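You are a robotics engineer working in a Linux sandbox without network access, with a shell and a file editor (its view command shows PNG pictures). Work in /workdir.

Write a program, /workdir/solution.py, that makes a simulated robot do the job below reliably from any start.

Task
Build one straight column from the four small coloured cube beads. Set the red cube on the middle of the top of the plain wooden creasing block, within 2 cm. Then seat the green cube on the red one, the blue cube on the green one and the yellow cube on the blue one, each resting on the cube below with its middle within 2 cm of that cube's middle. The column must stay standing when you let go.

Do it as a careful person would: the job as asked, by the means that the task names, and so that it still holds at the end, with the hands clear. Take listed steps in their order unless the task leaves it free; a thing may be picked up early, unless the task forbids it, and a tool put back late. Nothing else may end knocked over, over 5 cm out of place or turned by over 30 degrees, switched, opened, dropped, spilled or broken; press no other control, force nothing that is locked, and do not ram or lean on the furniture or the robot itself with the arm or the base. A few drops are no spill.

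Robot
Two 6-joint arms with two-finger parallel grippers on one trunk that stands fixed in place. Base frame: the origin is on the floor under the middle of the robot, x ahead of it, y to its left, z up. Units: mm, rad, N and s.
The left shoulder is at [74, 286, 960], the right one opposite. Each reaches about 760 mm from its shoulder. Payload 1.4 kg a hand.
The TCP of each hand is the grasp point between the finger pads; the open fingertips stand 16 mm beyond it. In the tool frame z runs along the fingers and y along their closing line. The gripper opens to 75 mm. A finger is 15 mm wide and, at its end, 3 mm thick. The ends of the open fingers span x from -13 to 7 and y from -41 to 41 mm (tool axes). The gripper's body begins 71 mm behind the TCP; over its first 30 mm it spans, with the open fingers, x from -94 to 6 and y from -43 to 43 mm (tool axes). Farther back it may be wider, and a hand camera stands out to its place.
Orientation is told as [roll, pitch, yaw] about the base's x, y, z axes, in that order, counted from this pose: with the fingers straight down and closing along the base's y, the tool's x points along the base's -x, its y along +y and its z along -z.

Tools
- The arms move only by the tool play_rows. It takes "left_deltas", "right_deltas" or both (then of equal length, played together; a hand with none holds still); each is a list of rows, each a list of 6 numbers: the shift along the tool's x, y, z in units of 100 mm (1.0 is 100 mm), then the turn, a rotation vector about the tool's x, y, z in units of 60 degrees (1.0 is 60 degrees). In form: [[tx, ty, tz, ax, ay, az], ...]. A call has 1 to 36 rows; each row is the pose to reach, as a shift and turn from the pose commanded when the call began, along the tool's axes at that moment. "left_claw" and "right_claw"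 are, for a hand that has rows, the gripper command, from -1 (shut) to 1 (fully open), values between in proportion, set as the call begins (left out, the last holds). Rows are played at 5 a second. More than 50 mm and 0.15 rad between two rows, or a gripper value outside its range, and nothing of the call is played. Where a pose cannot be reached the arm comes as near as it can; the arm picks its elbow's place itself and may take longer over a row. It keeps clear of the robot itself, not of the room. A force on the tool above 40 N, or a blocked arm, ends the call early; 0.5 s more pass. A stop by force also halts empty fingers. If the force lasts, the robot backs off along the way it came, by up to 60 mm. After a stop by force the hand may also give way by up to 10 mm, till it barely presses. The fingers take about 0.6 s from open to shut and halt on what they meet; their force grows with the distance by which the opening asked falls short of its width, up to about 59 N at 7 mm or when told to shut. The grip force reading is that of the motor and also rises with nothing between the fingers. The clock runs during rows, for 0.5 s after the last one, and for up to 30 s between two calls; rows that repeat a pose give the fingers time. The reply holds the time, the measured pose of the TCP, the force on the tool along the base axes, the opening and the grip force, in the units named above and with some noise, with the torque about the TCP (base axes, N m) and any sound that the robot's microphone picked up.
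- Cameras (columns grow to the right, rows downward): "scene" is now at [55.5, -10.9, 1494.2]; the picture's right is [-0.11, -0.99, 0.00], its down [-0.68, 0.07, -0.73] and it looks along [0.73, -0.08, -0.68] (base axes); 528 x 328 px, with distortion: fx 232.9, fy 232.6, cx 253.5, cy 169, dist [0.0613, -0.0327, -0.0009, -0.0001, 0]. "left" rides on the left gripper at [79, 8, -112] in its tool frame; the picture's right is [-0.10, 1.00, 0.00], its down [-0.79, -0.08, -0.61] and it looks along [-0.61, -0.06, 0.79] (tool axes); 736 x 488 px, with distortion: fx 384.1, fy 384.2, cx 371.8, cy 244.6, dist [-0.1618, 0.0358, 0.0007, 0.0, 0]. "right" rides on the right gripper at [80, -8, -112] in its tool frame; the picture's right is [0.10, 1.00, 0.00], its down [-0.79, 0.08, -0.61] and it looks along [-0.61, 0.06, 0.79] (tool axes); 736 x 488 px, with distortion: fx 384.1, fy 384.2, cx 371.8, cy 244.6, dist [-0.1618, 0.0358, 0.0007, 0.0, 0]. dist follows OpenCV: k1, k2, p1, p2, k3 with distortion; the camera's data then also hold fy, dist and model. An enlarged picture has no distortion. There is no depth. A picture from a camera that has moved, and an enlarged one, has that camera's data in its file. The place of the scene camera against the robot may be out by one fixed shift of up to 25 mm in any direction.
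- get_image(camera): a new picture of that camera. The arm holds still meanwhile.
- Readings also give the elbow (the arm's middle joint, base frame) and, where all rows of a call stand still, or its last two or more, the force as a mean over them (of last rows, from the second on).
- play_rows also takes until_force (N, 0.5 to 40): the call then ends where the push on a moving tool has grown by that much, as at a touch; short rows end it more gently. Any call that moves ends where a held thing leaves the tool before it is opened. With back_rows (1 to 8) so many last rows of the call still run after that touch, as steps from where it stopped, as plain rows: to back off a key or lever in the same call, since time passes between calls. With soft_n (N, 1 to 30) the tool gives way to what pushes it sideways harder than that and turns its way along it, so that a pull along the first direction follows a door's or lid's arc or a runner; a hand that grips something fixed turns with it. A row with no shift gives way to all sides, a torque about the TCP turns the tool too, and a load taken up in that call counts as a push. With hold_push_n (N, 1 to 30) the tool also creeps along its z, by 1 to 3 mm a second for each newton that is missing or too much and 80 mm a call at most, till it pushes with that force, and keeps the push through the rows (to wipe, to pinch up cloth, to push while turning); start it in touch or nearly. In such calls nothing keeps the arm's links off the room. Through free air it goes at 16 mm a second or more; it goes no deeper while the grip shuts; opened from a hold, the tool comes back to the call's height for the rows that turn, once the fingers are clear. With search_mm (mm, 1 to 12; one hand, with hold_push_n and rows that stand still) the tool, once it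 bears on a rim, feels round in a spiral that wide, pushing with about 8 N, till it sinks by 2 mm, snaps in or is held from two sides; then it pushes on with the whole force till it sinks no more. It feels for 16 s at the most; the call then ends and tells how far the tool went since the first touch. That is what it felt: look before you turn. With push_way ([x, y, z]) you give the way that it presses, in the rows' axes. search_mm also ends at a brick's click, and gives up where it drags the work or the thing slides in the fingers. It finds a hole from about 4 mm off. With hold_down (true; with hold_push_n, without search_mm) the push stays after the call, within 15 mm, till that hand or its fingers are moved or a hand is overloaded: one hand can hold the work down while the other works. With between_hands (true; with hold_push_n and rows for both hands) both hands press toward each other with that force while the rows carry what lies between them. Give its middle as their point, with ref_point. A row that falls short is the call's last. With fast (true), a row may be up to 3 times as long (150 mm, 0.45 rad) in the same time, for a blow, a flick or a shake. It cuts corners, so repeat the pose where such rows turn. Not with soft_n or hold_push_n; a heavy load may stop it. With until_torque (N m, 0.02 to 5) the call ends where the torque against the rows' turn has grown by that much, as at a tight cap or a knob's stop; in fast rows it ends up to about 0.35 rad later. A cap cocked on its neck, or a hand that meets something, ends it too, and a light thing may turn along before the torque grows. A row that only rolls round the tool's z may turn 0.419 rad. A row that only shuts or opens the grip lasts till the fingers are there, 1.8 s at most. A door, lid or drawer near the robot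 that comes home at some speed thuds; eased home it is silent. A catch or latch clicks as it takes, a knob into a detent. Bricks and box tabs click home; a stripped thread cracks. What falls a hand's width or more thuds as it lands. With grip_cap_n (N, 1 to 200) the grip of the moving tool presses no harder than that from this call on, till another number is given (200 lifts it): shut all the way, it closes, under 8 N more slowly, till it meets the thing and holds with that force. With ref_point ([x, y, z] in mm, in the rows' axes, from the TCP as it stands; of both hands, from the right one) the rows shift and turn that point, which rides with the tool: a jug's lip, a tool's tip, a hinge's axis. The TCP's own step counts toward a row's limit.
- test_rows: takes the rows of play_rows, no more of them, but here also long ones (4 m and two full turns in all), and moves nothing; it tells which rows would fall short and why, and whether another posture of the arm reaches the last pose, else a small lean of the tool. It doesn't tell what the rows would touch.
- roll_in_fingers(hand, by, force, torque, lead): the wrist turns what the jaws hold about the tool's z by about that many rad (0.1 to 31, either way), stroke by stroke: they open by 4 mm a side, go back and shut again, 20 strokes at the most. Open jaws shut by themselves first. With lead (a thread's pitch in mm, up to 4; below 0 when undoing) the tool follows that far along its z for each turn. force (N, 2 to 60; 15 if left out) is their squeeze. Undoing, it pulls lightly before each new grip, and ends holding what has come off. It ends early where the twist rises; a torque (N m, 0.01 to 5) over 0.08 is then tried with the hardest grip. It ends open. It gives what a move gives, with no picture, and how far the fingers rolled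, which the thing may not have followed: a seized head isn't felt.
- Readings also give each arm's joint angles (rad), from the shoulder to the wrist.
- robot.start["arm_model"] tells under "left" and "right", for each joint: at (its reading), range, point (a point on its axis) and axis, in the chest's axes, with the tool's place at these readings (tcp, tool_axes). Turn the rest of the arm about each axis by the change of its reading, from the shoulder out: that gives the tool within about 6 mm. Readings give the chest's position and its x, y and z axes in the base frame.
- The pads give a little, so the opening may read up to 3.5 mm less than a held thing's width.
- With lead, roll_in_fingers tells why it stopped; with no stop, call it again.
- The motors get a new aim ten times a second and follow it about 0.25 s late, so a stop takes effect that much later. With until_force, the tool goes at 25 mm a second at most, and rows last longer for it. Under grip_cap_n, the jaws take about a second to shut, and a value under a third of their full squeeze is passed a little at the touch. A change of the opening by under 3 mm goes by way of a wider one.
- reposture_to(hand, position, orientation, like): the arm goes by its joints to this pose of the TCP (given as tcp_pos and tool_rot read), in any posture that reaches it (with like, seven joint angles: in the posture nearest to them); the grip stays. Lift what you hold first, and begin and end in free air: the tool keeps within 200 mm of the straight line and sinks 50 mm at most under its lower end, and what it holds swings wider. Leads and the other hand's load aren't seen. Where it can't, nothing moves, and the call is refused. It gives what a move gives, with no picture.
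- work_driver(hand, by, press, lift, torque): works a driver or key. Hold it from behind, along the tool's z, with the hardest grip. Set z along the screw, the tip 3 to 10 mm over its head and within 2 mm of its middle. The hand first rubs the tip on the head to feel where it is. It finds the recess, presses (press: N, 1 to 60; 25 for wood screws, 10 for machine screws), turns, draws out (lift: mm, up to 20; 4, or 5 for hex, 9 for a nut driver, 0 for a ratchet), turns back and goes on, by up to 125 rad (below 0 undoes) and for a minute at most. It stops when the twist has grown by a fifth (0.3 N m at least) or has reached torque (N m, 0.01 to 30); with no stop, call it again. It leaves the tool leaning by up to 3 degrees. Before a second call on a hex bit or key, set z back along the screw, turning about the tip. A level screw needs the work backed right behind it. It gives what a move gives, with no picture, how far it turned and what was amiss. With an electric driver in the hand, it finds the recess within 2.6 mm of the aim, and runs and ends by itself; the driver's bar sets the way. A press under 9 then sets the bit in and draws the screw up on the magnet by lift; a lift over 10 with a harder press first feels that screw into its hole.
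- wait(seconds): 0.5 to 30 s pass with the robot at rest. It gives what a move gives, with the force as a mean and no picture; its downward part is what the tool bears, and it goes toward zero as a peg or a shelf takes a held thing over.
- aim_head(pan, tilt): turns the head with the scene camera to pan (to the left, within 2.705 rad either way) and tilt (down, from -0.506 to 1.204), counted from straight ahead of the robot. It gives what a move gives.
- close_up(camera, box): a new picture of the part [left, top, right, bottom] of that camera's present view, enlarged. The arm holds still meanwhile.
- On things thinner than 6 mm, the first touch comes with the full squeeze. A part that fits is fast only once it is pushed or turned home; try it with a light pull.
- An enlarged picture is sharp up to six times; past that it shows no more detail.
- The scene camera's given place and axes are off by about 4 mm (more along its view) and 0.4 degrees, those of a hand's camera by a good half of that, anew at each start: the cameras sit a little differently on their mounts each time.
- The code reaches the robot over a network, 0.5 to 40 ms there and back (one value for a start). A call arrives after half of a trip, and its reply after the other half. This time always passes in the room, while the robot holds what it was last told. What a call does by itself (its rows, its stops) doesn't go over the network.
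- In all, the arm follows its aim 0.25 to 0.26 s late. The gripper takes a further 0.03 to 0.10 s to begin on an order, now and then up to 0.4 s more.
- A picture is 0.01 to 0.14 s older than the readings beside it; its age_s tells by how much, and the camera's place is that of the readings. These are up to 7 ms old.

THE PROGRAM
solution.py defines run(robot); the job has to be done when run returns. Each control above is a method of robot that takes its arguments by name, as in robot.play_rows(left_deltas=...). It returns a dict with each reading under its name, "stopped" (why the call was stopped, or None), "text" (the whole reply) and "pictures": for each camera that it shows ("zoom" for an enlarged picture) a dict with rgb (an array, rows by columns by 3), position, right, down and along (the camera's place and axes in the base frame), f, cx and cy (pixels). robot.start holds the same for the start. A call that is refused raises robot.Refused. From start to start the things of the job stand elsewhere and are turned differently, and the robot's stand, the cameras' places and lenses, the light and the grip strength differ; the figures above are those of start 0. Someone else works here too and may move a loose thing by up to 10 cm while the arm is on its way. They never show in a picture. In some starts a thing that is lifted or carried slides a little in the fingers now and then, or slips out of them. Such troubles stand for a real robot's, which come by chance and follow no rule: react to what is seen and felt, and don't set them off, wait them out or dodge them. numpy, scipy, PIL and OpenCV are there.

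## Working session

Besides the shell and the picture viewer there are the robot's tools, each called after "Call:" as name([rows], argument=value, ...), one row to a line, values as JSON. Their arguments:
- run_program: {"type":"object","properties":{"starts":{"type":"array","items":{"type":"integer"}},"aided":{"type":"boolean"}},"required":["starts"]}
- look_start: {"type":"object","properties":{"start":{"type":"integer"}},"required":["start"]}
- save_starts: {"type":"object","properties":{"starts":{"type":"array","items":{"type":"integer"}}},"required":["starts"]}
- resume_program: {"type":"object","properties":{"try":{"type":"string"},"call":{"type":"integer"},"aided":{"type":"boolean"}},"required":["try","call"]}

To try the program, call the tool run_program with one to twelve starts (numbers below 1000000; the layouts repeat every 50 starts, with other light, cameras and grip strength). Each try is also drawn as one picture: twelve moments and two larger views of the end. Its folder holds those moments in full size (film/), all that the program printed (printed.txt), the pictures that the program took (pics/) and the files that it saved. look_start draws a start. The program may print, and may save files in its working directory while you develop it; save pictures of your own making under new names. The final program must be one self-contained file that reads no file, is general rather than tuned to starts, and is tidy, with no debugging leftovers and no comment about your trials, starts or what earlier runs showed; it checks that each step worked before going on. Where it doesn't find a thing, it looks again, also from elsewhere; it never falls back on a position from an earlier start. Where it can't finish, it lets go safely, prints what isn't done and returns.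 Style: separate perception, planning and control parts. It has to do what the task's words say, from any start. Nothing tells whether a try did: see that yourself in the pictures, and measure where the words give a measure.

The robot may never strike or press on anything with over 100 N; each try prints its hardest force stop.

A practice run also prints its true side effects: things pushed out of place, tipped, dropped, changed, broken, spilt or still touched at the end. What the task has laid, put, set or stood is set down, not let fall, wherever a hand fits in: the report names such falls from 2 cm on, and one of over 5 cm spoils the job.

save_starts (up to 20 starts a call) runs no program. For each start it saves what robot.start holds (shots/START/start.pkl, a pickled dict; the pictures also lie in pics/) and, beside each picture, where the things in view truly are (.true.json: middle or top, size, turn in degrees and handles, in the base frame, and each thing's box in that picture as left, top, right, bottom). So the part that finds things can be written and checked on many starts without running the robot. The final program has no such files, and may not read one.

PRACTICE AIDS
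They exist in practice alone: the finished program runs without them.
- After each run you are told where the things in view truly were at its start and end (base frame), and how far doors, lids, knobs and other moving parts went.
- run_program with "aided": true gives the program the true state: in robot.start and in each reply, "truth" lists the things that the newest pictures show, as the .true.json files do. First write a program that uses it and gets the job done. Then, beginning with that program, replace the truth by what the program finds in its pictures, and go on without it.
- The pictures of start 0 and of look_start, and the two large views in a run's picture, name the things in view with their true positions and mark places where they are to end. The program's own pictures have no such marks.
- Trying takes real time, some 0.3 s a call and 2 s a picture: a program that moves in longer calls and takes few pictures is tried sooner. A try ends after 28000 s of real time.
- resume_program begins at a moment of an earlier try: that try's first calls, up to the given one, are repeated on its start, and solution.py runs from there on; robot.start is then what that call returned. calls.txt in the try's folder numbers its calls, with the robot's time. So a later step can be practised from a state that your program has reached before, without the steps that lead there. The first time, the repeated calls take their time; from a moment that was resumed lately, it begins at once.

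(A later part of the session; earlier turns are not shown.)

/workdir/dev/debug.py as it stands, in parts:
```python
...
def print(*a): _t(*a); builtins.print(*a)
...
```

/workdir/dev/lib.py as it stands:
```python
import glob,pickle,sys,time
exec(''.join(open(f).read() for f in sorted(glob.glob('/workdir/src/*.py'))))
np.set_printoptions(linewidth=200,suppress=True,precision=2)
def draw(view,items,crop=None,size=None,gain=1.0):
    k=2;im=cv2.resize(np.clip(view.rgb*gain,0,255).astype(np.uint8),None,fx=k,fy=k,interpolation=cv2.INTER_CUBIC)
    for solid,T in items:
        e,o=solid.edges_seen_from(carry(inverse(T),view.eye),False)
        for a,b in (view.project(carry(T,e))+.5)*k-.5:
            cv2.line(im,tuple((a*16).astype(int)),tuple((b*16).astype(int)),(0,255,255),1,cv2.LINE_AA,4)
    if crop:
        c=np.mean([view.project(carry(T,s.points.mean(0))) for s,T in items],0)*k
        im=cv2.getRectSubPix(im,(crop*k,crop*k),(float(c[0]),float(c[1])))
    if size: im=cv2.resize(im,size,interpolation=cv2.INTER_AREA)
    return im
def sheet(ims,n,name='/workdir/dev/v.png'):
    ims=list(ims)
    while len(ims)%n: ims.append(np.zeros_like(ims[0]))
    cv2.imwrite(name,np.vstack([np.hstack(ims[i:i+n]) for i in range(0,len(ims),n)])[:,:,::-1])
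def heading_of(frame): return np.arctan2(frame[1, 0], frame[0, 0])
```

Call:
run_program(starts=[40,41,42,43,44,45,46,47,48,49])

```text
start 40: the program ran to its end; ended at 322 s after 316 calls; force stops 0; side effects: none; picture: runs/036_start40/film.png
truly, at the start (base frame, mm): bead middle [523.0, -92.0, 746.0], turned 13.0 degrees; creasing block middle [578.0, -290.0, 752.0], turned -20.0 degrees; bead middle [442.0, -104.0, 746.0], turned -58.0 degrees; bead middle [371.0, -164.0, 746.0], turned 139.0 degrees; bead middle [675.0, -125.0, 746.0], turned 49.0 degrees; rubber stamp middle [570.0, -27.0, 777.0], turned -82.0 degrees; ink pad middle [704.0, 40.0, 746.0], turned -90.0 degrees
truly, at the end (base frame, mm): bead middle [583.0, -286.0, 770.0], turned -12.0 degrees; creasing block middle [578.0, -290.0, 752.0], turned -20.0 degrees; bead middle [582.0, -286.0, 782.0], turned -102.0 degrees; bead middle [582.0, -286.0, 794.0], turned 78.0 degrees; bead middle [581.0, -286.0, 806.0], turned -13.0 degrees; folded note middle [471.0, 530.0, 744.0]; pencil middle [729.0, 390.0, 827.0], turned -89.0 degrees; colored pencil middle [729.0, 373.0, 827.0], turned -91.0 degrees; colored pencil middle [729.0, 381.0, 826.0], turned -90.0 degrees; pencil pot middle [711.0, 381.0, 788.0], turned -90.0 degrees
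truly, parts that move: ink pad lid turns from 0 (shut) to 178 (open) degrees: 178 at the start, 178 to 178 on the way, 178 at the end; top desk pedestal drawer slides from 0 (shut) to 325 (open) mm: 0 at the start, 0 to 0 on the way, 0 at the end; middle desk pedestal drawer slides from 0 (shut) to 325 (open) mm: 0 at the start, 0 to 0 on the way, 0 at the end
The column of four beads stands on the block.

start 41: the program ran to its end; ended at 330 s after 339 calls; force stops 0; side effects: none; picture: runs/036_start41/film.png
truly, at the start (base frame, mm): bead middle [452.0, 231.0, 746.0], turned 133.0 degrees; creasing block middle [405.0, 145.0, 752.0], turned 68.0 degrees; bead middle [424.0, 216.0, 746.0], turned -9.0 degrees; bead middle [456.0, 42.0, 746.0], turned -177.0 degrees; bead middle [549.0, -9.0, 746.0], turned 139.0 degrees; rubber stamp middle [520.0, 222.0, 777.0], turned -82.0 degrees; pen cap middle [646.0, 359.0, 745.0], turned -158.0 degrees; black pen middle [668.0, 304.0, 745.0], turned -158.0 degrees; ink pad middle [654.0, 140.0, 746.0], turned -90.0 degrees; tape spool middle [683.0, 389.0, 784.0], turned -20.0 degrees; tape roll middle [679.0, 390.0, 783.0], turned -20.0 degrees; tape dispenser middle [682.0, 388.0, 768.0], turned -20.0 degrees; colored pencil middle [679.0, 473.0, 827.0], turned -91.0 degrees; eraser middle [663.0, 437.0, 749.0], turned -34.0 degrees; colored pencil middle [679.0, 481.0, 826.0], turned -90.0 degrees; pencil pot middle [661.0, 481.0, 788.0], turned -90.0 degrees
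truly, at the end (base frame, mm): bead middle [405.0, 144.0, 770.0], turned 91.0 degrees; creasing block middle [405.0, 145.0, 752.0], turned 68.0 degrees; bead middle [404.0, 145.0, 782.0], turned 85.0 degrees; bead middle [405.0, 144.0, 794.0], turned 167.0 degrees; bead middle [406.0, 146.0, 806.0], turned 168.0 degrees; rubber stamp middle [520.0, 222.0, 777.0], turned -82.0 degrees; folded note middle [421.0, 630.0, 744.0]; colored pencil middle [679.0, 473.0, 827.0], turned -91.0 degrees; colored pencil middle [679.0, 481.0, 826.0], turned -90.0 degrees; pencil middle [679.0, 489.0, 827.0], turned -89.0 degrees; pencil pot middle [661.0, 481.0, 788.0], turned -90.0 degrees; pen cap middle [646.0, 359.0, 745.0], turned -158.0 degrees; tape spool middle [683.0, 389.0, 784.0], turned -20.0 degrees; tape roll middle [679.0, 390.0, 783.0], turned -20.0 degrees; eraser middle [663.0, 437.0, 749.0], turned -34.0 degrees; tape dispenser middle [682.0, 388.0, 768.0], turned -20.0 degrees
truly, parts that move: ink pad lid turns from 0 (shut) to 178 (open) degrees: 178 at the start, 178 to 178 on the way, 178 at the end; top desk pedestal drawer slides from 0 (shut) to 325 (open) mm: 0 at the start, 0 to 0 on the way, 0 at the end
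The column of four beads stands on the block.

start 42: the program ran to its end; ended at 289 s after 269 calls; force stops 0; side effects: none; picture: runs/036_start42/film.png
truly, at the start (base frame, mm): bead middle [449.0, -198.0, 746.0], turned -176.0 degrees; creasing block middle [577.0, -100.0, 752.0], turned -25.0 degrees; bead middle [593.0, -159.0, 746.0], turned -109.0 degrees; bead middle [477.0, -210.0, 746.0], turned 51.0 degrees; bead middle [519.0, -244.0, 746.0], turned -135.0 degrees; rubber stamp middle [570.0, -11.0, 777.0], turned -82.0 degrees
truly, at the end (base frame, mm): bead middle [579.0, -96.0, 770.0], turned -124.0 degrees; creasing block middle [577.0, -100.0, 752.0], turned -25.0 degrees; bead middle [579.0, -97.0, 782.0], turned -42.0 degrees; bead middle [577.0, -97.0, 794.0], turned 40.0 degrees; bead middle [579.0, -96.0, 806.0], turned -149.0 degrees; folded note middle [471.0, 630.0, 744.0]; colored pencil middle [729.0, 473.0, 827.0], turned -91.0 degrees; colored pencil middle [729.0, 481.0, 826.0], turned -90.0 degrees; pencil middle [729.0, 490.0, 827.0], turned -89.0 degrees; pencil pot middle [711.0, 481.0, 788.0], turned -90.0 degrees; pen cap middle [696.0, 359.0, 745.0], turned -158.0 degrees; tape spool middle [733.0, 389.0, 784.0], turned -20.0 degrees; tape roll middle [729.0, 390.0, 783.0], turned -20.0 degrees
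truly, parts that move: top desk pedestal drawer slides from 0 (shut) to 325 (open) mm: 0 at the start, 0 to 0 on the way, 0 at the end; ink pad lid turns from 0 (shut) to 178 (open) degrees: 178 at the start, 178 to 178 on the way, 178 at the end
The column of four beads stands on the block.

start 43: the program ran to its end; ended at 309 s after 289 calls; force stops 0; side effects: none; picture: runs/036_start43/film.png
truly, at the start (base frame, mm): bead middle [413.0, 161.0, 746.0], turned -172.0 degrees; creasing block middle [476.0, 115.0, 752.0], turned -79.0 degrees; bead middle [596.0, 136.0, 746.0], turned -48.0 degrees; bead middle [438.0, -68.0, 746.0], turned 156.0 degrees; bead middle [547.0, 96.0, 746.0], turned -177.0 degrees; rubber stamp middle [570.0, 247.0, 777.0], turned -82.0 degrees; pen cap middle [696.0, 309.0, 745.0], turned -158.0 degrees; ink pad middle [704.0, 90.0, 746.0], turned -90.0 degrees; black pen middle [718.0, 254.0, 745.0], turned -158.0 degrees; tape spool middle [733.0, 339.0, 784.0], turned -20.0 degrees; tape roll middle [729.0, 340.0, 783.0], turned -20.0 degrees; folded note middle [471.0, 580.0, 744.0]; tape dispenser middle [732.0, 338.0, 768.0], turned -20.0 degrees
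truly, at the end (base frame, mm): bead middle [481.0, 116.0, 770.0], turned -177.0 degrees; creasing block middle [476.0, 115.0, 752.0], turned -79.0 degrees; bead middle [479.0, 115.0, 782.0], turned -93.0 degrees; bead middle [481.0, 116.0, 794.0], turned 170.0 degrees; bead middle [482.0, 116.0, 806.0], turned 170.0 degrees; folded note middle [471.0, 580.0, 744.0]; rubber stamp middle [570.0, 247.0, 777.0], turned -82.0 degrees; colored pencil middle [729.0, 423.0, 827.0], turned -91.0 degrees; colored pencil middle [729.0, 431.0, 826.0], turned -90.0 degrees; pencil middle [729.0, 439.0, 827.0], turned -89.0 degrees; pencil pot middle [711.0, 431.0, 788.0], turned -90.0 degrees
truly, parts that move: ink pad lid turns from 0 (shut) to 178 (open) degrees: 178 at the start, 178 to 178 on the way, 178 at the end; top desk pedestal drawer slides from 0 (shut) to 325 (open) mm: 0 at the start, 0 to 0 on the way, 0 at the end; middle desk pedestal drawer slides from 0 (shut) to 325 (open) mm: 0 at the start, 0 to 0 on the way, 0 at the end
The column of four beads stands on the block.

start 44: the program ran to its end; ended at 262 s after 252 calls; force stops 0; side effects: none; picture: runs/036_start44/film.png
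truly, at the start (base frame, mm): bead middle [401.0, 26.0, 746.0], turned -65.0 degrees; creasing block middle [426.0, -172.0, 752.0], turned 89.0 degrees; bead middle [503.0, -163.0, 746.0], turned 91.0 degrees; bead middle [330.0, -258.0, 746.0], turned -150.0 degrees; bead middle [592.0, -167.0, 746.0], turned -132.0 degrees; rubber stamp middle [520.0, 2.0, 777.0], turned -82.0 degrees; ink pad middle [654.0, 140.0, 746.0], turned -90.0 degrees; sticker tin lid middle [745.0, -222.0, 868.0], turned -80.0 degrees; top desk pedestal drawer middle [478.0, 50.0, 522.0], slid to 0.0 (shut 0.0, open 325.0); paste tub middle [720.0, 20.0, 755.0], turned -90.0 degrees; sticker tin middle [745.0, -222.0, 800.0], turned -80.0 degrees; ink pad lid middle [729.0, 140.0, 743.0], turned to 178.0 degrees (shut 0.0, open 178.0)
truly, at the end (base frame, mm): bead middle [424.0, -173.0, 770.0], turned -87.0 degrees; creasing block middle [426.0, -172.0, 752.0], turned 89.0 degrees; bead middle [424.0, -174.0, 782.0], turned 101.0 degrees; bead middle [425.0, -172.0, 794.0], turned -170.0 degrees; bead middle [425.0, -174.0, 806.0], turned -170.0 degrees; folded note middle [421.0, 630.0, 744.0]; colored pencil middle [679.0, 473.0, 827.0], turned -91.0 degrees; colored pencil middle [679.0, 481.0, 826.0], turned -90.0 degrees; pencil middle [679.0, 490.0, 827.0], turned -89.0 degrees; pencil pot middle [661.0, 481.0, 788.0], turned -90.0 degrees; pen cap middle [646.0, 359.0, 745.0], turned -158.0 degrees; tape spool middle [683.0, 389.0, 784.0], turned -20.0 degrees; tape roll middle [679.0, 390.0, 783.0], turned -20.0 degrees; eraser middle [663.0, 437.0, 749.0], turned -34.0 degrees; tape dispenser middle [682.0, 389.0, 768.0], turned -20.0 degrees; black pen middle [668.0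, 304.0, 745.0], turned -158.0 degrees
truly, parts that move: top desk pedestal drawer slides from 0 (shut) to 325 (open) mm: 0 at the start, 0 to 0 on the way, 0 at the end; ink pad lid turns from 0 (shut) to 178 (open) degrees: 178 at the start, 178 to 178 on the way, 178 at the end
The column of four beads stands on the block.

start 45: the program ran to its end; ended at 300 s after 284 calls; force stops 0; side effects: none; picture: runs/036_start45/film.png
truly, at the start (base frame, mm): bead middle [384.0, 109.0, 746.0], turned 18.0 degrees; creasing block middle [465.0, 17.0, 752.0], turned -145.0 degrees; bead middle [446.0, -77.0, 746.0], turned 133.0 degrees; bead middle [343.0, -210.0, 746.0], turned 10.0 degrees; bead middle [457.0, -129.0, 746.0], turned -148.0 degrees; rubber stamp middle [447.0, 120.0, 777.0], turned -82.0 degrees; sticker tin lid middle [745.0, -272.0, 868.0], turned -80.0 degrees; glue stick cap middle [765.0, -190.0, 822.0], turned -80.0 degrees; sticker tin middle [745.0, -272.0, 800.0], turned -80.0 degrees
truly, at the end (base frame, mm): bead middle [467.0, 15.0, 770.0], turned 35.0 degrees; creasing block middle [465.0, 17.0, 752.0], turned -145.0 degrees; bead middle [467.0, 15.0, 782.0], turned 125.0 degrees; bead middle [466.0, 14.0, 794.0], turned 35.0 degrees; bead middle [467.0, 14.0, 806.0], turned -146.0 degrees; folded note middle [421.0, 580.0, 744.0]; rubber stamp middle [447.0, 120.0, 777.0], turned -82.0 degrees; colored pencil middle [679.0, 423.0, 827.0], turned -91.0 degrees; colored pencil middle [679.0, 431.0, 826.0], turned -90.0 degrees; pencil middle [679.0, 439.0, 827.0], turned -89.0 degrees; pencil pot middle [661.0, 431.0, 788.0], turned -90.0 degrees; pen cap middle [646.0, 309.0, 745.0],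 turned -158.0 degrees; tape spool middle [683.0, 339.0, 784.0], turned -20.0 degrees; eraser middle [663.0, 387.0, 749.0], turned -34.0 degrees; tape roll middle [679.0, 340.0, 783.0], turned -20.0 degrees; tape dispenser middle [682.0, 338.0, 768.0], turned -20.0 degrees
truly, parts that move: top desk pedestal drawer slides from 0 (shut) to 325 (open) mm: 0 at the start, 0 to 0 on the way, 0 at the end; ink pad lid turns from 0 (shut) to 178 (open) degrees: 178 at the start, 178 to 178 on the way, 178 at the end
The column of four beads stands on the block.

start 46: the program ran to its end; ended at 278 s after 259 calls; force stops 0; side effects: none; picture: runs/036_start46/film.png
truly, at the start (base frame, mm): creasing block middle [377.0, -156.0, 752.0], turned 0.0 degrees; bead middle [667.0, -102.0, 746.0], turned -67.0 degrees; bead middle [481.0, -172.0, 746.0], turned -1.0 degrees; bead middle [624.0, -252.0, 746.0], turned -61.0 degrees; rubber stamp middle [520.0, 14.0, 777.0], turned -82.0 degrees; ink pad middle [654.0, 90.0, 746.0], turned -90.0 degrees; top desk pedestal drawer middle [478.0, 0.0, 522.0], slid to 0.0 (shut 0.0, open 325.0)
truly, at the end (base frame, mm): bead middle [378.0, -152.0, 770.0], turned 98.0 degrees; creasing block middle [377.0, -156.0, 752.0], turned 0.0 degrees; bead middle [377.0, -153.0, 782.0], turned -75.0 degrees; bead middle [378.0, -152.0, 794.0], turned 15.0 degrees; bead middle [378.0, -152.0, 806.0], turned -75.0 degrees; folded note middle [421.0, 580.0, 744.0]; colored pencil middle [679.0, 423.0, 827.0], turned -91.0 degrees; colored pencil middle [679.0, 431.0, 826.0], turned -90.0 degrees; pencil middle [679.0, 439.0, 827.0], turned -89.0 degrees; pencil pot middle [661.0, 431.0, 788.0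], turned -90.0 degrees; eraser middle [663.0, 387.0, 749.0], turned -34.0 degrees; pen cap middle [646.0, 309.0, 745.0], turned -158.0 degrees; tape spool middle [683.0, 339.0, 784.0], turned -20.0 degrees; tape roll middle [679.0, 340.0, 783.0], turned -20.0 degrees; tape dispenser middle [682.0, 338.0, 768.0], turned -20.0 degrees; sticker tin lid middle [745.0, -272.0, 868.0], turned -80.0 degrees
truly, parts that move: top desk pedestal drawer slides from 0 (shut) to 325 (open) mm: 0 at the start, 0 to 0 on the way, 0 at the end; ink pad lid turns from 0 (shut) to 178 (open) degrees: 178 at the start, 178 to 178 on the way, 178 at the end
The column of four beads stands on the block.

start 47: the program ran to its end; ended at 293 s after 279 calls; force stops 0; side effects: none; picture: runs/036_start47/film.png
truly, at the start (base frame, mm): bead middle [281.0, -44.0, 746.0], turned 91.0 degrees; creasing block middle [346.0, -118.0, 752.0], turned -78.0 degrees; bead middle [511.0, 21.0, 746.0], turned -8.0 degrees; bead middle [363.0, -185.0, 746.0], turned -102.0 degrees; bead middle [414.0, -37.0, 746.0], turned -17.0 degrees; rubber stamp middle [400.0, 120.0, 777.0], turned -82.0 degrees; ink pad middle [604.0, 90.0, 746.0], turned -90.0 degrees; sticker tin lid middle [695.0, -272.0, 868.0], turned -80.0 degrees; sticker tin middle [695.0, -272.0, 800.0], turned -80.0 degrees; glue stick cap middle [715.0, -190.0, 822.0], turned -80.0 degrees; top desk pedestal drawer middle [428.0, 0.0, 522.0], slid to 0.0 (shut 0.0, open 325.0); paste tub middle [670.0, -30.0, 755.0], turned -90.0 degrees; glue stick middle [715.0, -190.0, 785.0], turned -80.0 degrees; black pen middle [618.0, 254.0, 745.0], turned -158.0 degrees; ink pad lid middle [679.0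, 90.0, 743.0], turned to 178.0 degrees (shut 0.0, open 178.0); paste tub lid middle [692.0, -115.0, 743.0], turned -90.0 degrees
truly, at the end (base frame, mm): bead middle [350.0, -118.0, 770.0], turned 20.0 degrees; creasing block middle [346.0, -118.0, 752.0], turned -78.0 degrees; bead middle [350.0, -118.0, 782.0], turned -70.0 degrees; bead middle [355.0, -117.0, 794.0], turned -153.0 degrees; bead middle [353.0, -118.0, 806.0], turned -62.0 degrees; folded note middle [371.0, 580.0, 744.0]; colored pencil middle [629.0, 423.0, 827.0], turned -91.0 degrees; colored pencil middle [629.0, 431.0, 826.0], turned -90.0 degrees; pencil middle [629.0, 439.0, 827.0], turned -89.0 degrees; pencil pot middle [611.0, 431.0, 788.0], turned -90.0 degrees; rubber stamp middle [400.0, 120.0, 777.0], turned -82.0 degrees; tape spool middle [633.0, 339.0, 784.0], turned -20.0 degrees; tape roll middle [629.0, 340.0, 783.0], turned -20.0 degrees; eraser middle [613.0, 387.0, 749.0], turned -34.0 degrees; pen cap middle [596.0, 309.0, 745.0], turned -158.0 degrees; tape dispenser middle [632.0, 338.0, 768.0], turned -20.0 degrees
truly, parts that move: top desk pedestal drawer slides from 0 (shut) to 325 (open) mm: 0 at the start, 0 to 0 on the way, 0 at the end; ink pad lid turns from 0 (shut) to 178 (open) degrees: 178 at the start, 178 to 178 on the way, 178 at the end
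The column of four beads stands on the block.

start 48: the program ran to its end; ended at 287 s after 257 calls; force stops 0; side effects: none; picture: runs/036_start48/film.png
truly, at the start (base frame, mm): bead middle [453.0, 55.0, 746.0], turned -99.0 degrees; creasing block middle [469.0, 174.0, 752.0], turned -2.0 degrees; bead middle [706.0, 42.0, 746.0], turned -100.0 degrees; bead middle [469.0, -127.0, 746.0], turned -114.0 degrees; bead middle [575.0, -67.0, 746.0], turned 19.0 degrees; rubber stamp middle [570.0, 212.0, 777.0], turned -82.0 degrees; ink pad middle [704.0, 140.0, 746.0], turned -90.0 degrees; black pen middle [718.0, 304.0, 745.0], turned -158.0 degrees
truly, at the end (base frame, mm): bead middle [468.0, 177.0, 770.0], turned -92.0 degrees; creasing block middle [469.0, 174.0, 752.0], turned -2.0 degrees; bead middle [467.0, 177.0, 782.0], turned -93.0 degrees; bead middle [467.0, 176.0, 794.0], turned -93.0 degrees; bead middle [468.0, 177.0, 806.0], turned 78.0 degrees; folded note middle [471.0, 630.0, 744.0]; rubber stamp middle [570.0, 212.0, 777.0], turned -82.0 degrees; colored pencil middle [729.0, 473.0, 827.0], turned -91.0 degrees; colored pencil middle [729.0, 481.0, 826.0], turned -90.0 degrees; pencil middle [729.0, 489.0, 827.0], turned -89.0 degrees; pencil pot middle [711.0, 481.0, 788.0], turned -90.0 degrees; pen cap middle [696.0, 359.0, 745.0], turned -158.0 degrees
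truly, parts that move: ink pad lid turns from 0 (shut) to 178 (open) degrees: 178 at the start, 178 to 178 on the way, 178 at the end; top desk pedestal drawer slides from 0 (shut) to 325 (open) mm: 0 at the start, 0 to 0 on the way, 0 at the end; middle desk pedestal drawer slides from 0 (shut) to 325 (open) mm: 0 at the start, 0 to 0 on the way, 0 at the end
The column of four beads stands on the block.

start 49: the program ran to its end; ended at 303 s after 292 calls; force stops 0; side effects: none; picture: runs/036_start49/film.png
truly, at the start (base frame, mm): bead middle [489.0, 76.0, 746.0], turned -31.0 degrees; creasing block middle [402.0, -42.0, 752.0], turned 125.0 degrees; bead middle [467.0, -100.0, 746.0], turned -164.0 degrees; bead middle [379.0, -223.0, 746.0], turned 176.0 degrees; bead middle [582.0, -212.0, 746.0], turned -72.0 degrees; folded note middle [471.0, 630.0, 744.0]; pencil pot middle [711.0, 481.0, 788.0], turned -90.0 degrees; colored pencil middle [729.0, 473.0, 827.0], turned -91.0 degrees; colored pencil middle [729.0, 481.0, 826.0], turned -90.0 degrees; pencil middle [729.0, 490.0, 827.0], turned -89.0 degrees; eraser middle [713.0, 437.0, 749.0], turned -34.0 degrees; pen cap middle [696.0, 359.0, 745.0], turned -158.0 degrees; tape roll middle [729.0, 390.0, 783.0], turned -20.0 degrees; tape spool middle [733.0, 389.0, 784.0], turned -20.0 degrees; tape dispenser middle [732.0, 389.0, 768.0], turned -20.0 degrees; black pen middle [718.0, 304.0, 745.0], turned -158.0 degrees
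truly, at the end (base frame, mm): bead middle [399.0, -43.0, 770.0], turned -55.0 degrees; creasing block middle [402.0, -42.0, 752.0], turned 125.0 degrees; bead middle [400.0, -44.0, 782.0], turned -145.0 degrees; bead middle [400.0, -43.0, 794.0], turned -145.0 degrees; bead middle [399.0, -44.0, 806.0], turned -55.0 degrees; folded note middle [471.0, 630.0, 744.0]; colored pencil middle [729.0, 473.0, 827.0], turned -91.0 degrees; colored pencil middle [729.0, 481.0, 826.0], turned -90.0 degrees; pencil middle [729.0, 490.0, 827.0], turned -89.0 degrees; pencil pot middle [711.0, 481.0, 788.0], turned -90.0 degrees; pen cap middle [696.0, 359.0, 745.0], turned -158.0 degrees
truly, parts that move: ink pad lid turns from 0 (shut) to 178 (open) degrees: 178 at the start, 178 to 178 on the way, 178 at the end; top desk pedestal drawer slides from 0 (shut) to 325 (open) mm: 0 at the start, 0 to 0 on the way, 0 at the end; middle desk pedestal drawer slides from 0 (shut) to 325 (open) mm: 0 at the start, 0 to 0 on the way, 0 at the end
The column of four beads stands on the block.
```

```bash
cd /workdir && ls runs/036_start47 runs/036_start47/film; ls runs/036_start47/pics | wc -l; ls runs/036_start47/pics | tail -30; for s in 40 41 42 43 44 45 46 47 48 49; do echo $s: $(cat runs/036_start$s/printed.txt); done
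```

```text
runs/036_start47:
calls.txt
film
film.png
pics
printed.txt
solution.py

runs/036_start47/film:
00_0s.png
01_18s.png
02_43s.png
03_61s.png
04_78s.png
05_106s.png
06_129s.png
07_161s.png
08_191s.png
09_220s.png
10_272s.png
11_293s.png
298
286_zoom.json
286_zoom.png
287_zoom.json
287_zoom.png
289_zoom.json
289_zoom.png
290_zoom.json
290_zoom.png
292_zoom.json
292_zoom.png
293_zoom.json
293_zoom.png
295_zoom.json
295_zoom.png
296_zoom.json
296_zoom.png
300_zoom.json
300_zoom.png
301_zoom.json
301_zoom.png
306_scene.json
306_scene.png
307_zoom.json
307_zoom.png
308_zoom.json
308_zoom.png
309_zoom.json
309_zoom.png
310_zoom.json
310_zoom.png
40: The column of four beads stands on the block.
41: The column of four beads stands on the block.
42: The column of four beads stands on the block.
43: The column of four beads stands on the block.
44: The column of four beads stands on the block.
45: The column of four beads stands on the block.
46: The column of four beads stands on the block.
47: The column of four beads stands on the block.
48: The column of four beads stands on the block.
49: The column of four beads stands on the block.
```

View /workdir/runs/036_start47/film.png

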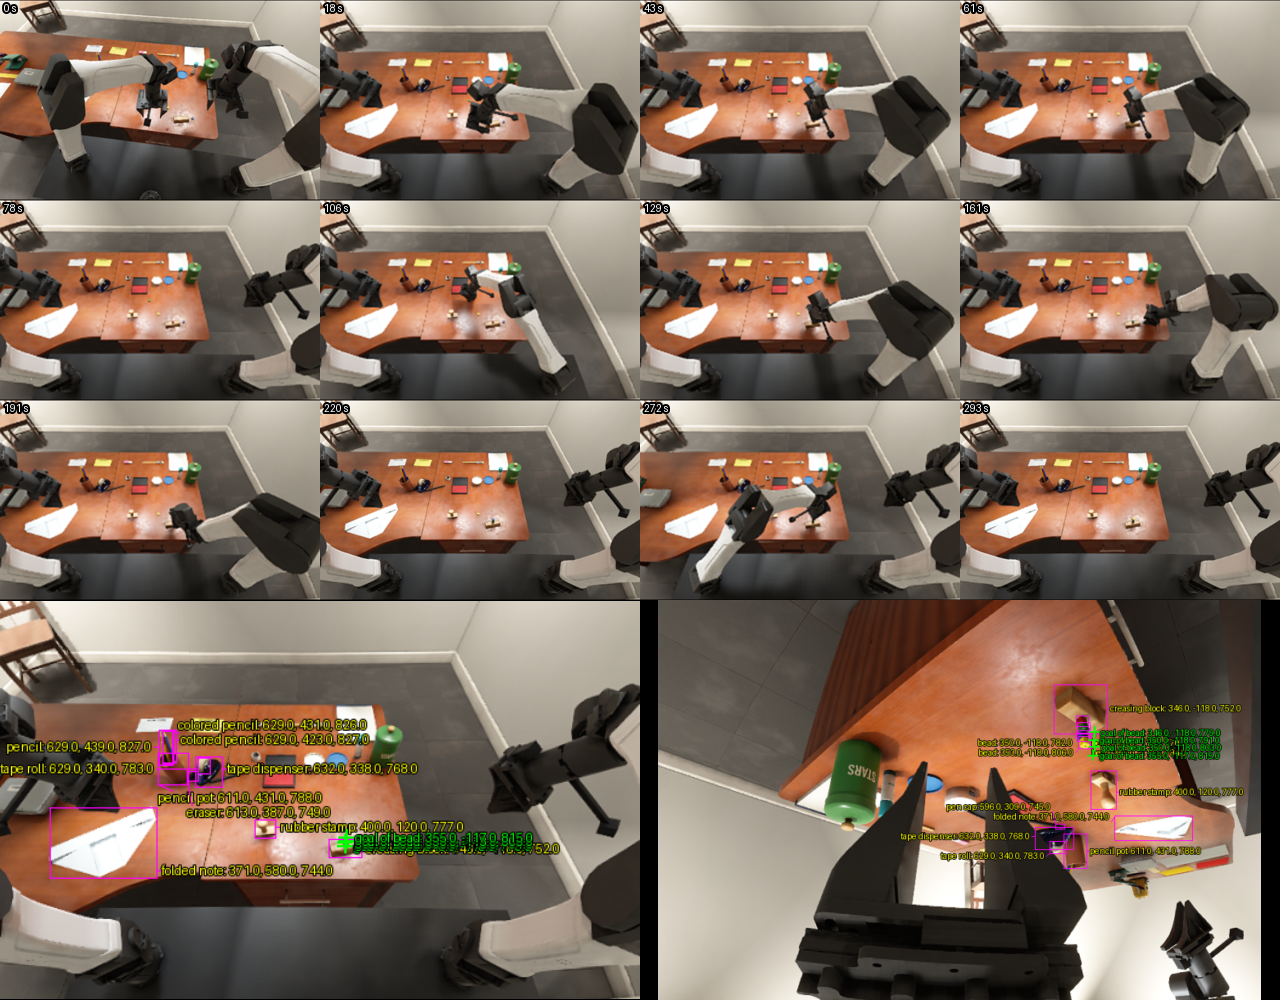

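```bash
cd /workdir && rm -f dev/v.png && python3 - <<'E'
import glob,os,cv2,numpy as np
tiles=[]
for s in range(40,50):
    fs=sorted(glob.glob(f'runs/036_start{s}/pics/*.png'),key=lambda f:int(os.path.basename(f).split('_')[0]))
    k=max(i for i,f in enumerate(fs) if f.endswith('scene.png'))
    im=cv2.imread(fs[k-1]); im=cv2.resize(im,(420,278))
    cv2.putText(im,str(s),(5,22),0,0.8,(255,255,255),2); tiles.append(im)
tiles+= [np.zeros_like(tiles[0])]*2
cv2.imwrite('dev/v.png',np.vstack([np.hstack(tiles[i:i+4]) for i in (0,4,8)]))
E
grep -n "" runs/036_start47/calls.txt | sed -n 150,215p | cut -c1-150
```

```text
150:150 170.7 s play_rows
151:151 172.1 s play_rows
152:152 172.1 s close_up
153:153 172.5 s close_up
154:154 172.9 s test_rows
155:155 174.5 s play_rows
156:156 177.6 s play_rows
157:157 178.8 s play_rows
158:158 178.8 s close_up
159:159 179.2 s close_up
160:160 181.0 s close_up
161:161 181.9 s test_rows
162:162 184.5 s play_rows
163:163 184.5 s close_up
164:164 184.9 s close_up
165:165 187.0 s play_rows
166:166 187.0 s close_up
167:167 187.3 s close_up
168:168 189.2 s play_rows
169:169 189.2 s close_up
170:170 189.6 s close_up
171:171 191.3 s play_rows
172:172 191.3 s close_up
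173:173 191.7 s close_up
174:174 193.3 s play_rows
175:175 193.4 s close_up
176:176 193.8 s close_up
177:177 196.0 s play_rows
178:178 196.0 s close_up
179:179 196.4 s close_up
180:180 198.5 s play_rows
181:181 198.5 s close_up
182:182 198.9 s close_up
183:183 200.8 s play_rows
184:184 200.8 s close_up
185:185 201.2 s close_up
186:186 202.7 s play_rows
187:187 202.7 s close_up
188:188 203.1 s close_up
189:189 204.6 s play_rows
190:190 204.6 s close_up
191:191 205.1 s close_up
192:192 206.7 s play_rows
193:193 206.7 s close_up
194:194 207.2 s close_up
195:195 208.6 s play_rows
196:196 210.1 s play_rows
197:197 211.4 s play_rows
198:198 211.4 s close_up
199:199 212.0 s close_up
200:200 214.2 s play_rows
201:201 217.8 s play_rows
202:202 219.1 s play_rows
203:203 220.1 s aim_head
204:204 220.2 s get_image
205:205 220.2 s close_up
206:206 220.2 s close_up
207:207 220.2 s close_up
208:208 220.3 s close_up
209:209 223.8 s test_rows
210:210 225.1 s test_rows
211:211 229.8 s play_rows
212:212 229.8 s close_up
213:213 231.5 s play_rows
214:214 231.5 s close_up
215:215 232.6 s close_up
```

View /workdir/dev/v.png

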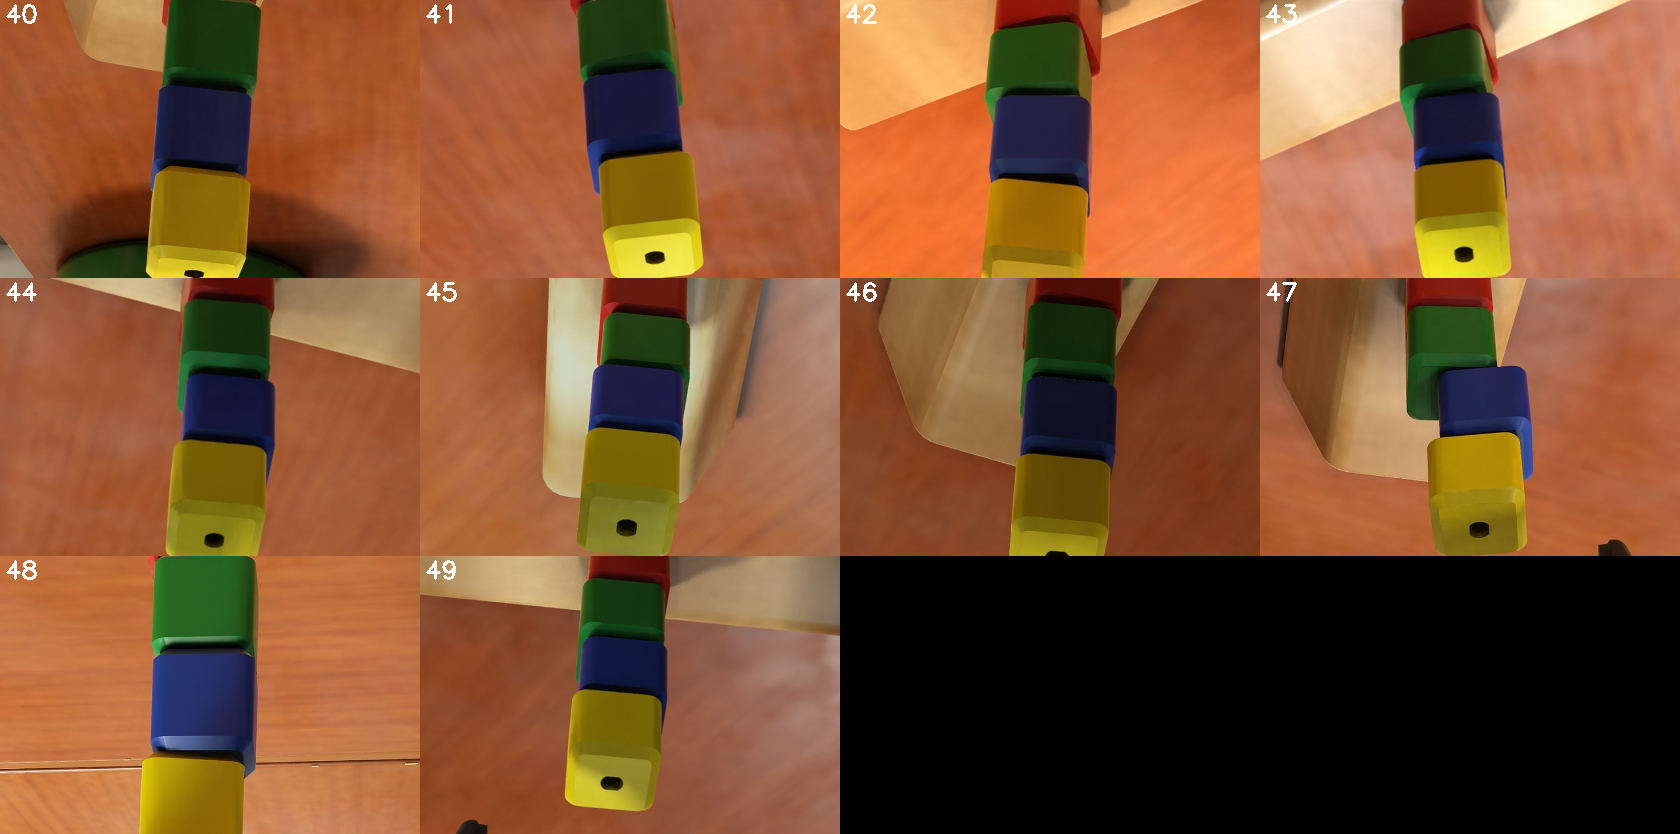

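```bash
cd /workdir && rm -f dev/v.png && python3 - <<'E'
import glob,os,cv2,numpy as np
fs=sorted(glob.glob('runs/036_start47/pics/*.png'),key=lambda f:int(os.path.basename(f).split('_')[0]))
names=[os.path.basename(f)[:-4] for f in fs]
sc=[i for i,n in enumerate(names) if n.endswith('scene')]
print([names[i] for i in sc])
k=sc[-2]
sel=list(range(k-20,k))
print([names[i] for i in sel])
tiles=[]
for i in sel:
    im=cv2.resize(cv2.imread(fs[i]),(360,239)); cv2.putText(im,names[i],(5,20),0,0.6,(255,255,255),2); tiles.append(im)
cv2.imwrite('dev/v.png',np.vstack([np.hstack(tiles[i:i+4]) for i in range(0,20,4)]))
E
```

```text
['000_scene', '006_scene', '077_scene', '146_scene', '230_scene', '306_scene']
['192_zoom', '193_zoom', '196_zoom', '197_zoom', '199_zoom', '200_zoom', '202_zoom', '203_zoom', '205_zoom', '206_zoom', '208_zoom', '209_zoom', '212_zoom', '213_zoom', '215_zoom', '216_zoom', '218_zoom', '219_zoom', '223_zoom', '224_zoom']
```

View /workdir/dev/v.png

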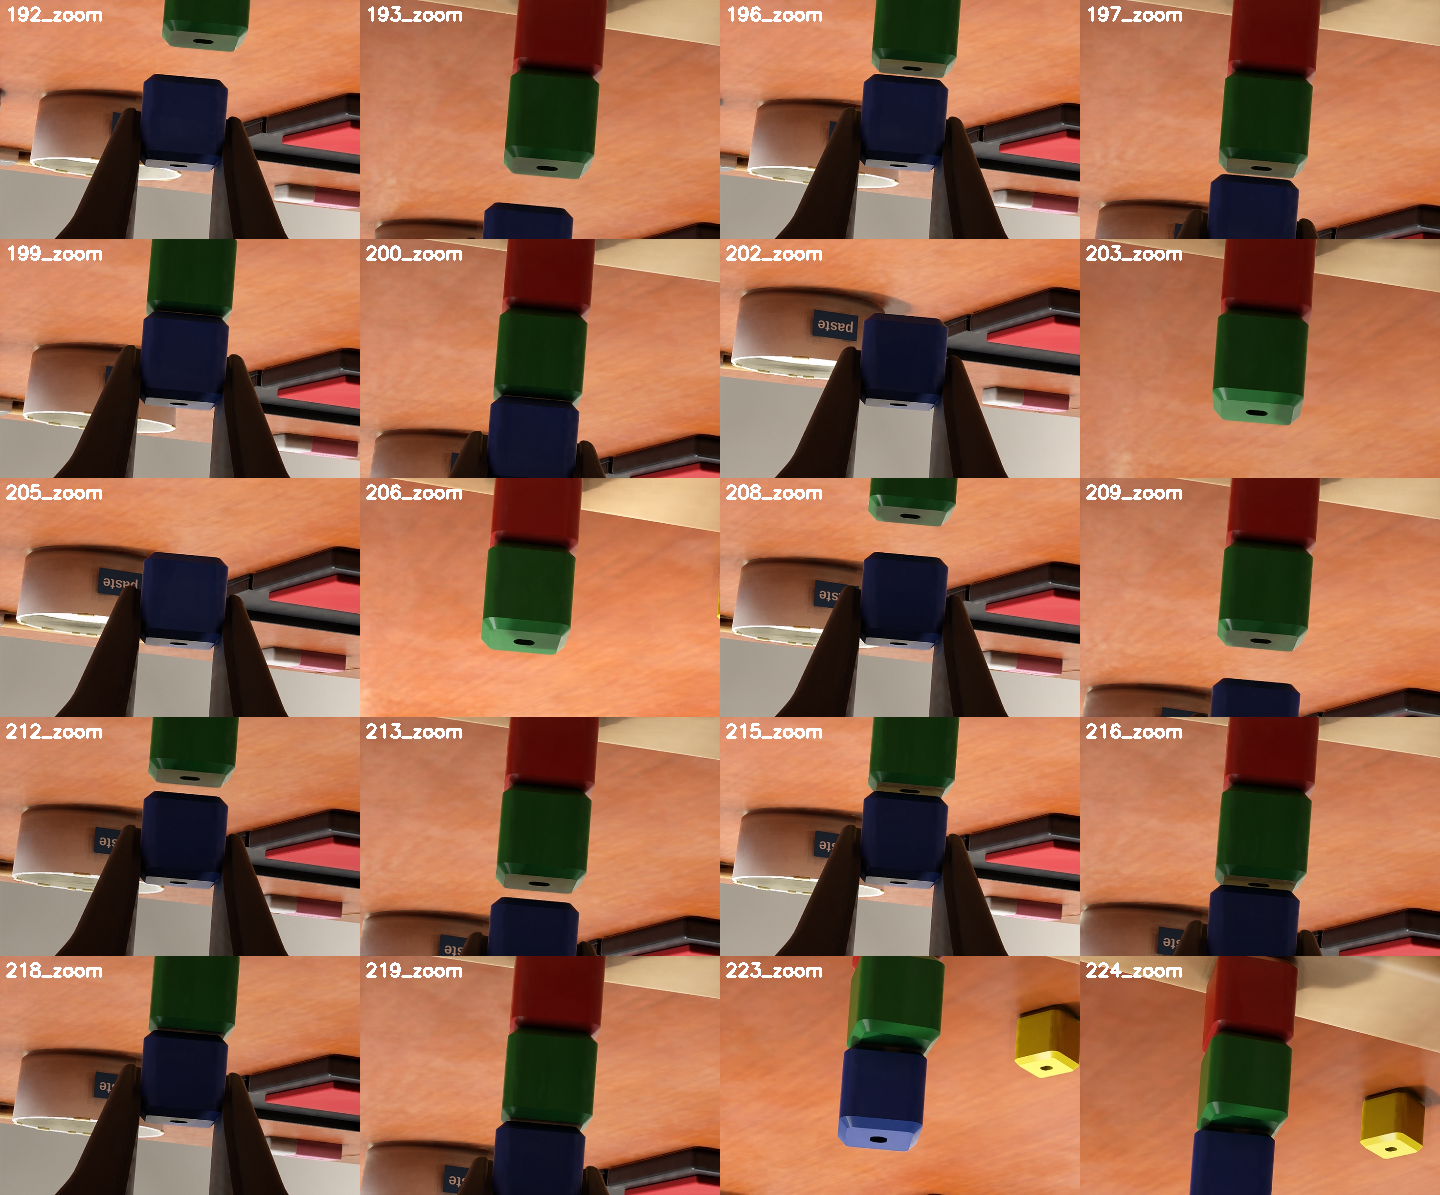

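```bash
cd /workdir && cp solution.py dev/solution_10of10.py && cat dev/debug.py && cat runs/036_start47/pics/218_zoom.json && cat runs/036_start47/pics/000_right.json && ls dev && cat dev/show.py
```

```text
# ---- development tracing
import pickle, time, traceback, builtins
np.set_printoptions(linewidth=200, suppress=True, precision=1)
def heading_of(frame): return np.arctan2(frame[1, 0], frame[0, 0])
_LOG = []
_OUT = []
def _t(*a): _OUT.append(' '.join(map(str, a)))
def print(*a): _t(*a); builtins.print(*a)
def _pic(view): return dict(rgb=view.rgb.astype(np.uint8), f=view.focal, cx=view.centre[0], cy=view.centre[1], position=view.eye, right=view.camera[:3,0], down=view.camera[:3,1], along=view.camera[:3,2])
def _wrap():
    g = globals()
    real_fit = g['fit_solid']
    def fit_solid(view, colour, guesses, shift, tilt, swivel, hidden=None, **kw):
        f = real_fit(view, colour, guesses, shift, tilt, swivel, hidden, **kw)
        gs = guesses[0][1]
        k = BEAD_LIES.index(f.solid) if f.solid in BEAD_LIES else -1
        _t(f"    fit#{len(_LOG)} {colour} k{k} sup {f.support:.2f} at {f.pose[:3,3]} d {f.pose[:3,3]-gs[:3,3]} tilt {np.degrees(f.pose[:2,2])} drot {np.degrees(turn_vector(f.pose[:3,:3]@gs[:3,:3].T))} f{view.focal:.0f}")
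        _LOG.append(dict(view=_pic(view), colour=colour, guesses=[(BEAD_LIES.index(s) if s in BEAD_LIES else -1, p) for s, p in guesses], spread=(shift, tilt, swivel), hidden=None if hidden is None else np.packbits(hidden), fit=(k, f.pose, f.support)))
        return f
    g['fit_solid'] = fit_solid
    real_play = Hand.play
    def play(self, path, gap=None, **o):
        b = self.grip; ok = 'EXC'
        try:
            ok = real_play(self, path, gap, **o)
            return ok
        finally:
            _t(f"  {self.side} n{len(path)} at {self.grip[:3,3]} moved {self.grip[:3,3]-b[:3,3]} lag {self.grip[:3,3]-path[-1][:3,3]} ang {angle_between(self.grip,path[-1]):.3f} lean {np.degrees(lean_of(self.grip)):.0f} gap {self.gap} F {_F.get(self.side)} hw {(1000*self.bands.half_width[:4]).round().astype(int)} ld {(1000*self.bands.lead[:4]).round().astype(int)} sp {self.arm.spare_reach(self.aim):.0f} {'SHORT' if ok or np.linalg.norm(self.grip[:3,3]-path[-1][:3,3])>30 else ''}")
    Hand.play = play
    real_desc = Hand.descend
    def descend(self, measure, *a, **k):
        def m():
            r, t = measure()
            _t(f"  > error {carry(inverse(t), r[:3,3])} rot {np.degrees(turn_vector(t[:3,:3].T@r[:3,:3]))}")
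            return r, t
        return real_desc(self, m, *a, **k)
    Hand.descend = descend
    real_take = Hand.take_up
    def take_up(self, bead):
        _t('take'); real_take(self, bead); _t('taken', self.gap)
    Hand.take_up = take_up
    real_down = Hand.set_down
    def set_down(self):
        _t('set_down'); real_down(self)
    Hand.set_down = set_down
    real_cal = Hand.calibrate
    def calibrate(self):
        real_cal(self); _t('calibrate', self.side, self.calibrated, self.arm.tip[:3,3]-FINGERTIP)
    Hand.calibrate = calibrate
    real_seat = Stacker.check_seat
    def check_seat(self, error):
        _t('seated', self.moving, error); return real_seat(self, error)
    Stacker.check_seat = check_seat
    real_rank = g['rank_picks']; _P = {}
    def rank_picks(arms, scene, colour, bead, seat, failed, *a):
        r = real_rank(arms, scene, colour, bead, seat, failed, *a); _P.update(r=r, bead=bead, seat=seat, a=a); return r
    g['rank_picks'] = rank_picks
    real_first = Stacker.first_in_reach
    def first_in_reach(self, grasps):
        p = real_first(self, grasps); k = [q is p for q in grasps].index(True)
        if k: _t('VETO', k)
        if grasps is _P.get('r'):
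            arm = self.hands[p.side].arm; h = np.arctan2(-p.grip[0,1], p.grip[1,1]); bead = _P['bead']
            _t(f"plan {self.moving} {'direct' if _P['seat'] is not None else 'fetch'} {p.side} cost {p.cost:.1f} radial {arm.distance(bead[:3,3]):.0f} lean {np.degrees(np.arccos(-p.grip[2,2])):.0f} swing {np.degrees(wrapped(h-arm.bearing(bead[:3,3]))):.0f} skew {np.degrees(wrapped(h-heading_of(bead),np.pi/2)):.0f} {_P['a']}")
        return p
    Stacker.first_in_reach = first_in_reach
    real_view = Stacker.scene_view
    def scene_view(self):
        view = real_view(self)
        _LOG.append(dict(view=_pic(view), colour='scene', built=self.brought))
        return view
    Stacker.scene_view = scene_view
    real_survey = Stacker.survey
    def survey(self):
        n = len(_LOG)
        real_survey(self); s = self.scene
        _t(f'SURVEY#{n} block', s.block[:2,3], round(np.degrees(heading_of(s.block))), 'column', len(s.column), [c[:2,3] for c in s.column[-1:]], 'loose', {c: p[:3,3].round().tolist() for c, p in s.loose.items()})
    Stacker.survey = survey
    real_run = g['run']
    _F = {}
    def run(robot):
        class Spy:
            start = robot.start; Refused = robot.Refused; n = 0
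            def __getattr__(self, name):
                def call(**k):
                    Spy.n += 1
                    r = getattr(robot, name)(**k)
                    for s in SIDES:
                        if s + '_contact_force' in r: _F[s] = np.round(r[s + '_contact_force'])
                    if r.get('stopped'): _t('STOPPED call', Spy.n, r['stopped'])
                    if name == 'aim_head': _t('call', Spy.n, 't', r.get('time_s'))
                    extra = [l for l in r['text'].split('\n') if 'sound' in l.lower() or 'heard' in l.lower()]
                    if extra: _t('SOUND call', Spy.n, extra)
                    return r
                return call
        try:
            real_run(Spy())
        except Exception:
            print(traceback.format_exc())
        for e in _LOG: e['view']['rgb'] = cv2.imencode('.jpg', e['view']['rgb'], [1, 97, cv2.IMWRITE_JPEG_SAMPLING_FACTOR, cv2.IMWRITE_JPEG_SAMPLING_FACTOR_444])[1]
        pickle.dump(_LOG, open('log.pkl', 'wb'))
        open('trace.txt', 'w').write('\n'.join(_OUT) + '\n')
    g['run'] = run
_wrap()
{"position": [217.4, -166.9, 820.0], "right": [-0.3971, 0.9148, -0.0728], "down": [-0.021, 0.0702, 0.9973], "along": [0.9176, 0.3976, -0.0086], "f": 2119.0, "cx": 394.9, "cy": 473.1, "age_s": 0.091}{"position": [239.8, -239.8, 1074.7], "right": [-0.0972, 0.9952, 0.0084], "down": [0.7857, 0.0715, 0.6145], "along": [0.611, 0.0663, -0.7889], "f": 384.1, "cx": 371.8, "cy": 244.6, "fy": 384.2, "dist": [-0.1618, 0.0358, 0.0007, 0.0, 0], "model": "radial", "age_s": 0.114}a.png
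an2.py
an2b.py
an2c.py
an3.py
an4.py
an5.py
an6.py
an7.py
an8.py
an9.py
base.py
beads.png
blockfits.pkl
blocks.png
build.sh
check.py
debug.py
e1.py
e2.py
e3.py
e4.py
e5.py
e6.py
ed.py
lib.py
mk.py
p1.py
p2.py
p3.py
p4.py
p5.py
scenes0.png
scenes20.png
show.py
solution_10of10.py
sum.py
t1.py
t10.py
t11.py
t12.py
t13.py
t14.py
t15.py
t16.py
t17.py
t18.py
t19.py
t2.py
t20.py
t21.py
t22.py
t23.py
t24.py
t25.py
t26.py
t27.py
t28.py
t29.py
t3.py
t30.py
t31.py
t32.py
t33.py
t34.py
t35.py
t36.py
t37.py
t38.py
t39.py
t4.py
t40.py
t5.py
t6.py
t7.py
t8.py
t9.py
v.png
v2.png
x1.py
x2.py
x3.py
x4.py
x5.py
x6.py
x7.py
x8.py
from lib import *
def load(d):
    log=pickle.load(open(glob.glob(f'/workdir/runs/{d}*/log.pkl')[0],'rb'));return log
def view_of(e):
    p=dict(e['view']);p['rgb']=cv2.imdecode(p['rgb'],1);return View(p)
def solid_of(k): return BLOCK if k<0 else BEAD_LIES[k]
def hidden_of(e,v): return None if e['hidden'] is None else np.unpackbits(e['hidden'])[:v.size.prod()].reshape(v.size[::-1])>0
if __name__=='__main__':
    log=load(sys.argv[1]);ims=[]
    for i in map(int,sys.argv[2:]):
        e=log[i];v=view_of(e)
        if e['colour']=='scene':
            B=find_block(v);im=draw(v,[(BLOCK,B)],size=(552,366)) if B is not None else draw(v,[],size=(552,366))
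            ims.append(im)
            if B is not None: im=cv2.resize(cv2.getRectSubPix(v.rgb.astype(np.uint8),(138,92),tuple(map(float,v.project(B[:3,3]+[0,0,15])))),(552,366),interpolation=cv2.INTER_CUBIC)
        else:
            im=draw(v,[(solid_of(e['fit'][0]),e['fit'][1])],size=(552,366))
            cv2.putText(im,f"{i} {e['colour']} {e['fit'][2]:.2f}",(5,20),0,.6,(255,255,255),2)
        ims.append(im)
    sheet(ims,min(4,len(ims)))
```

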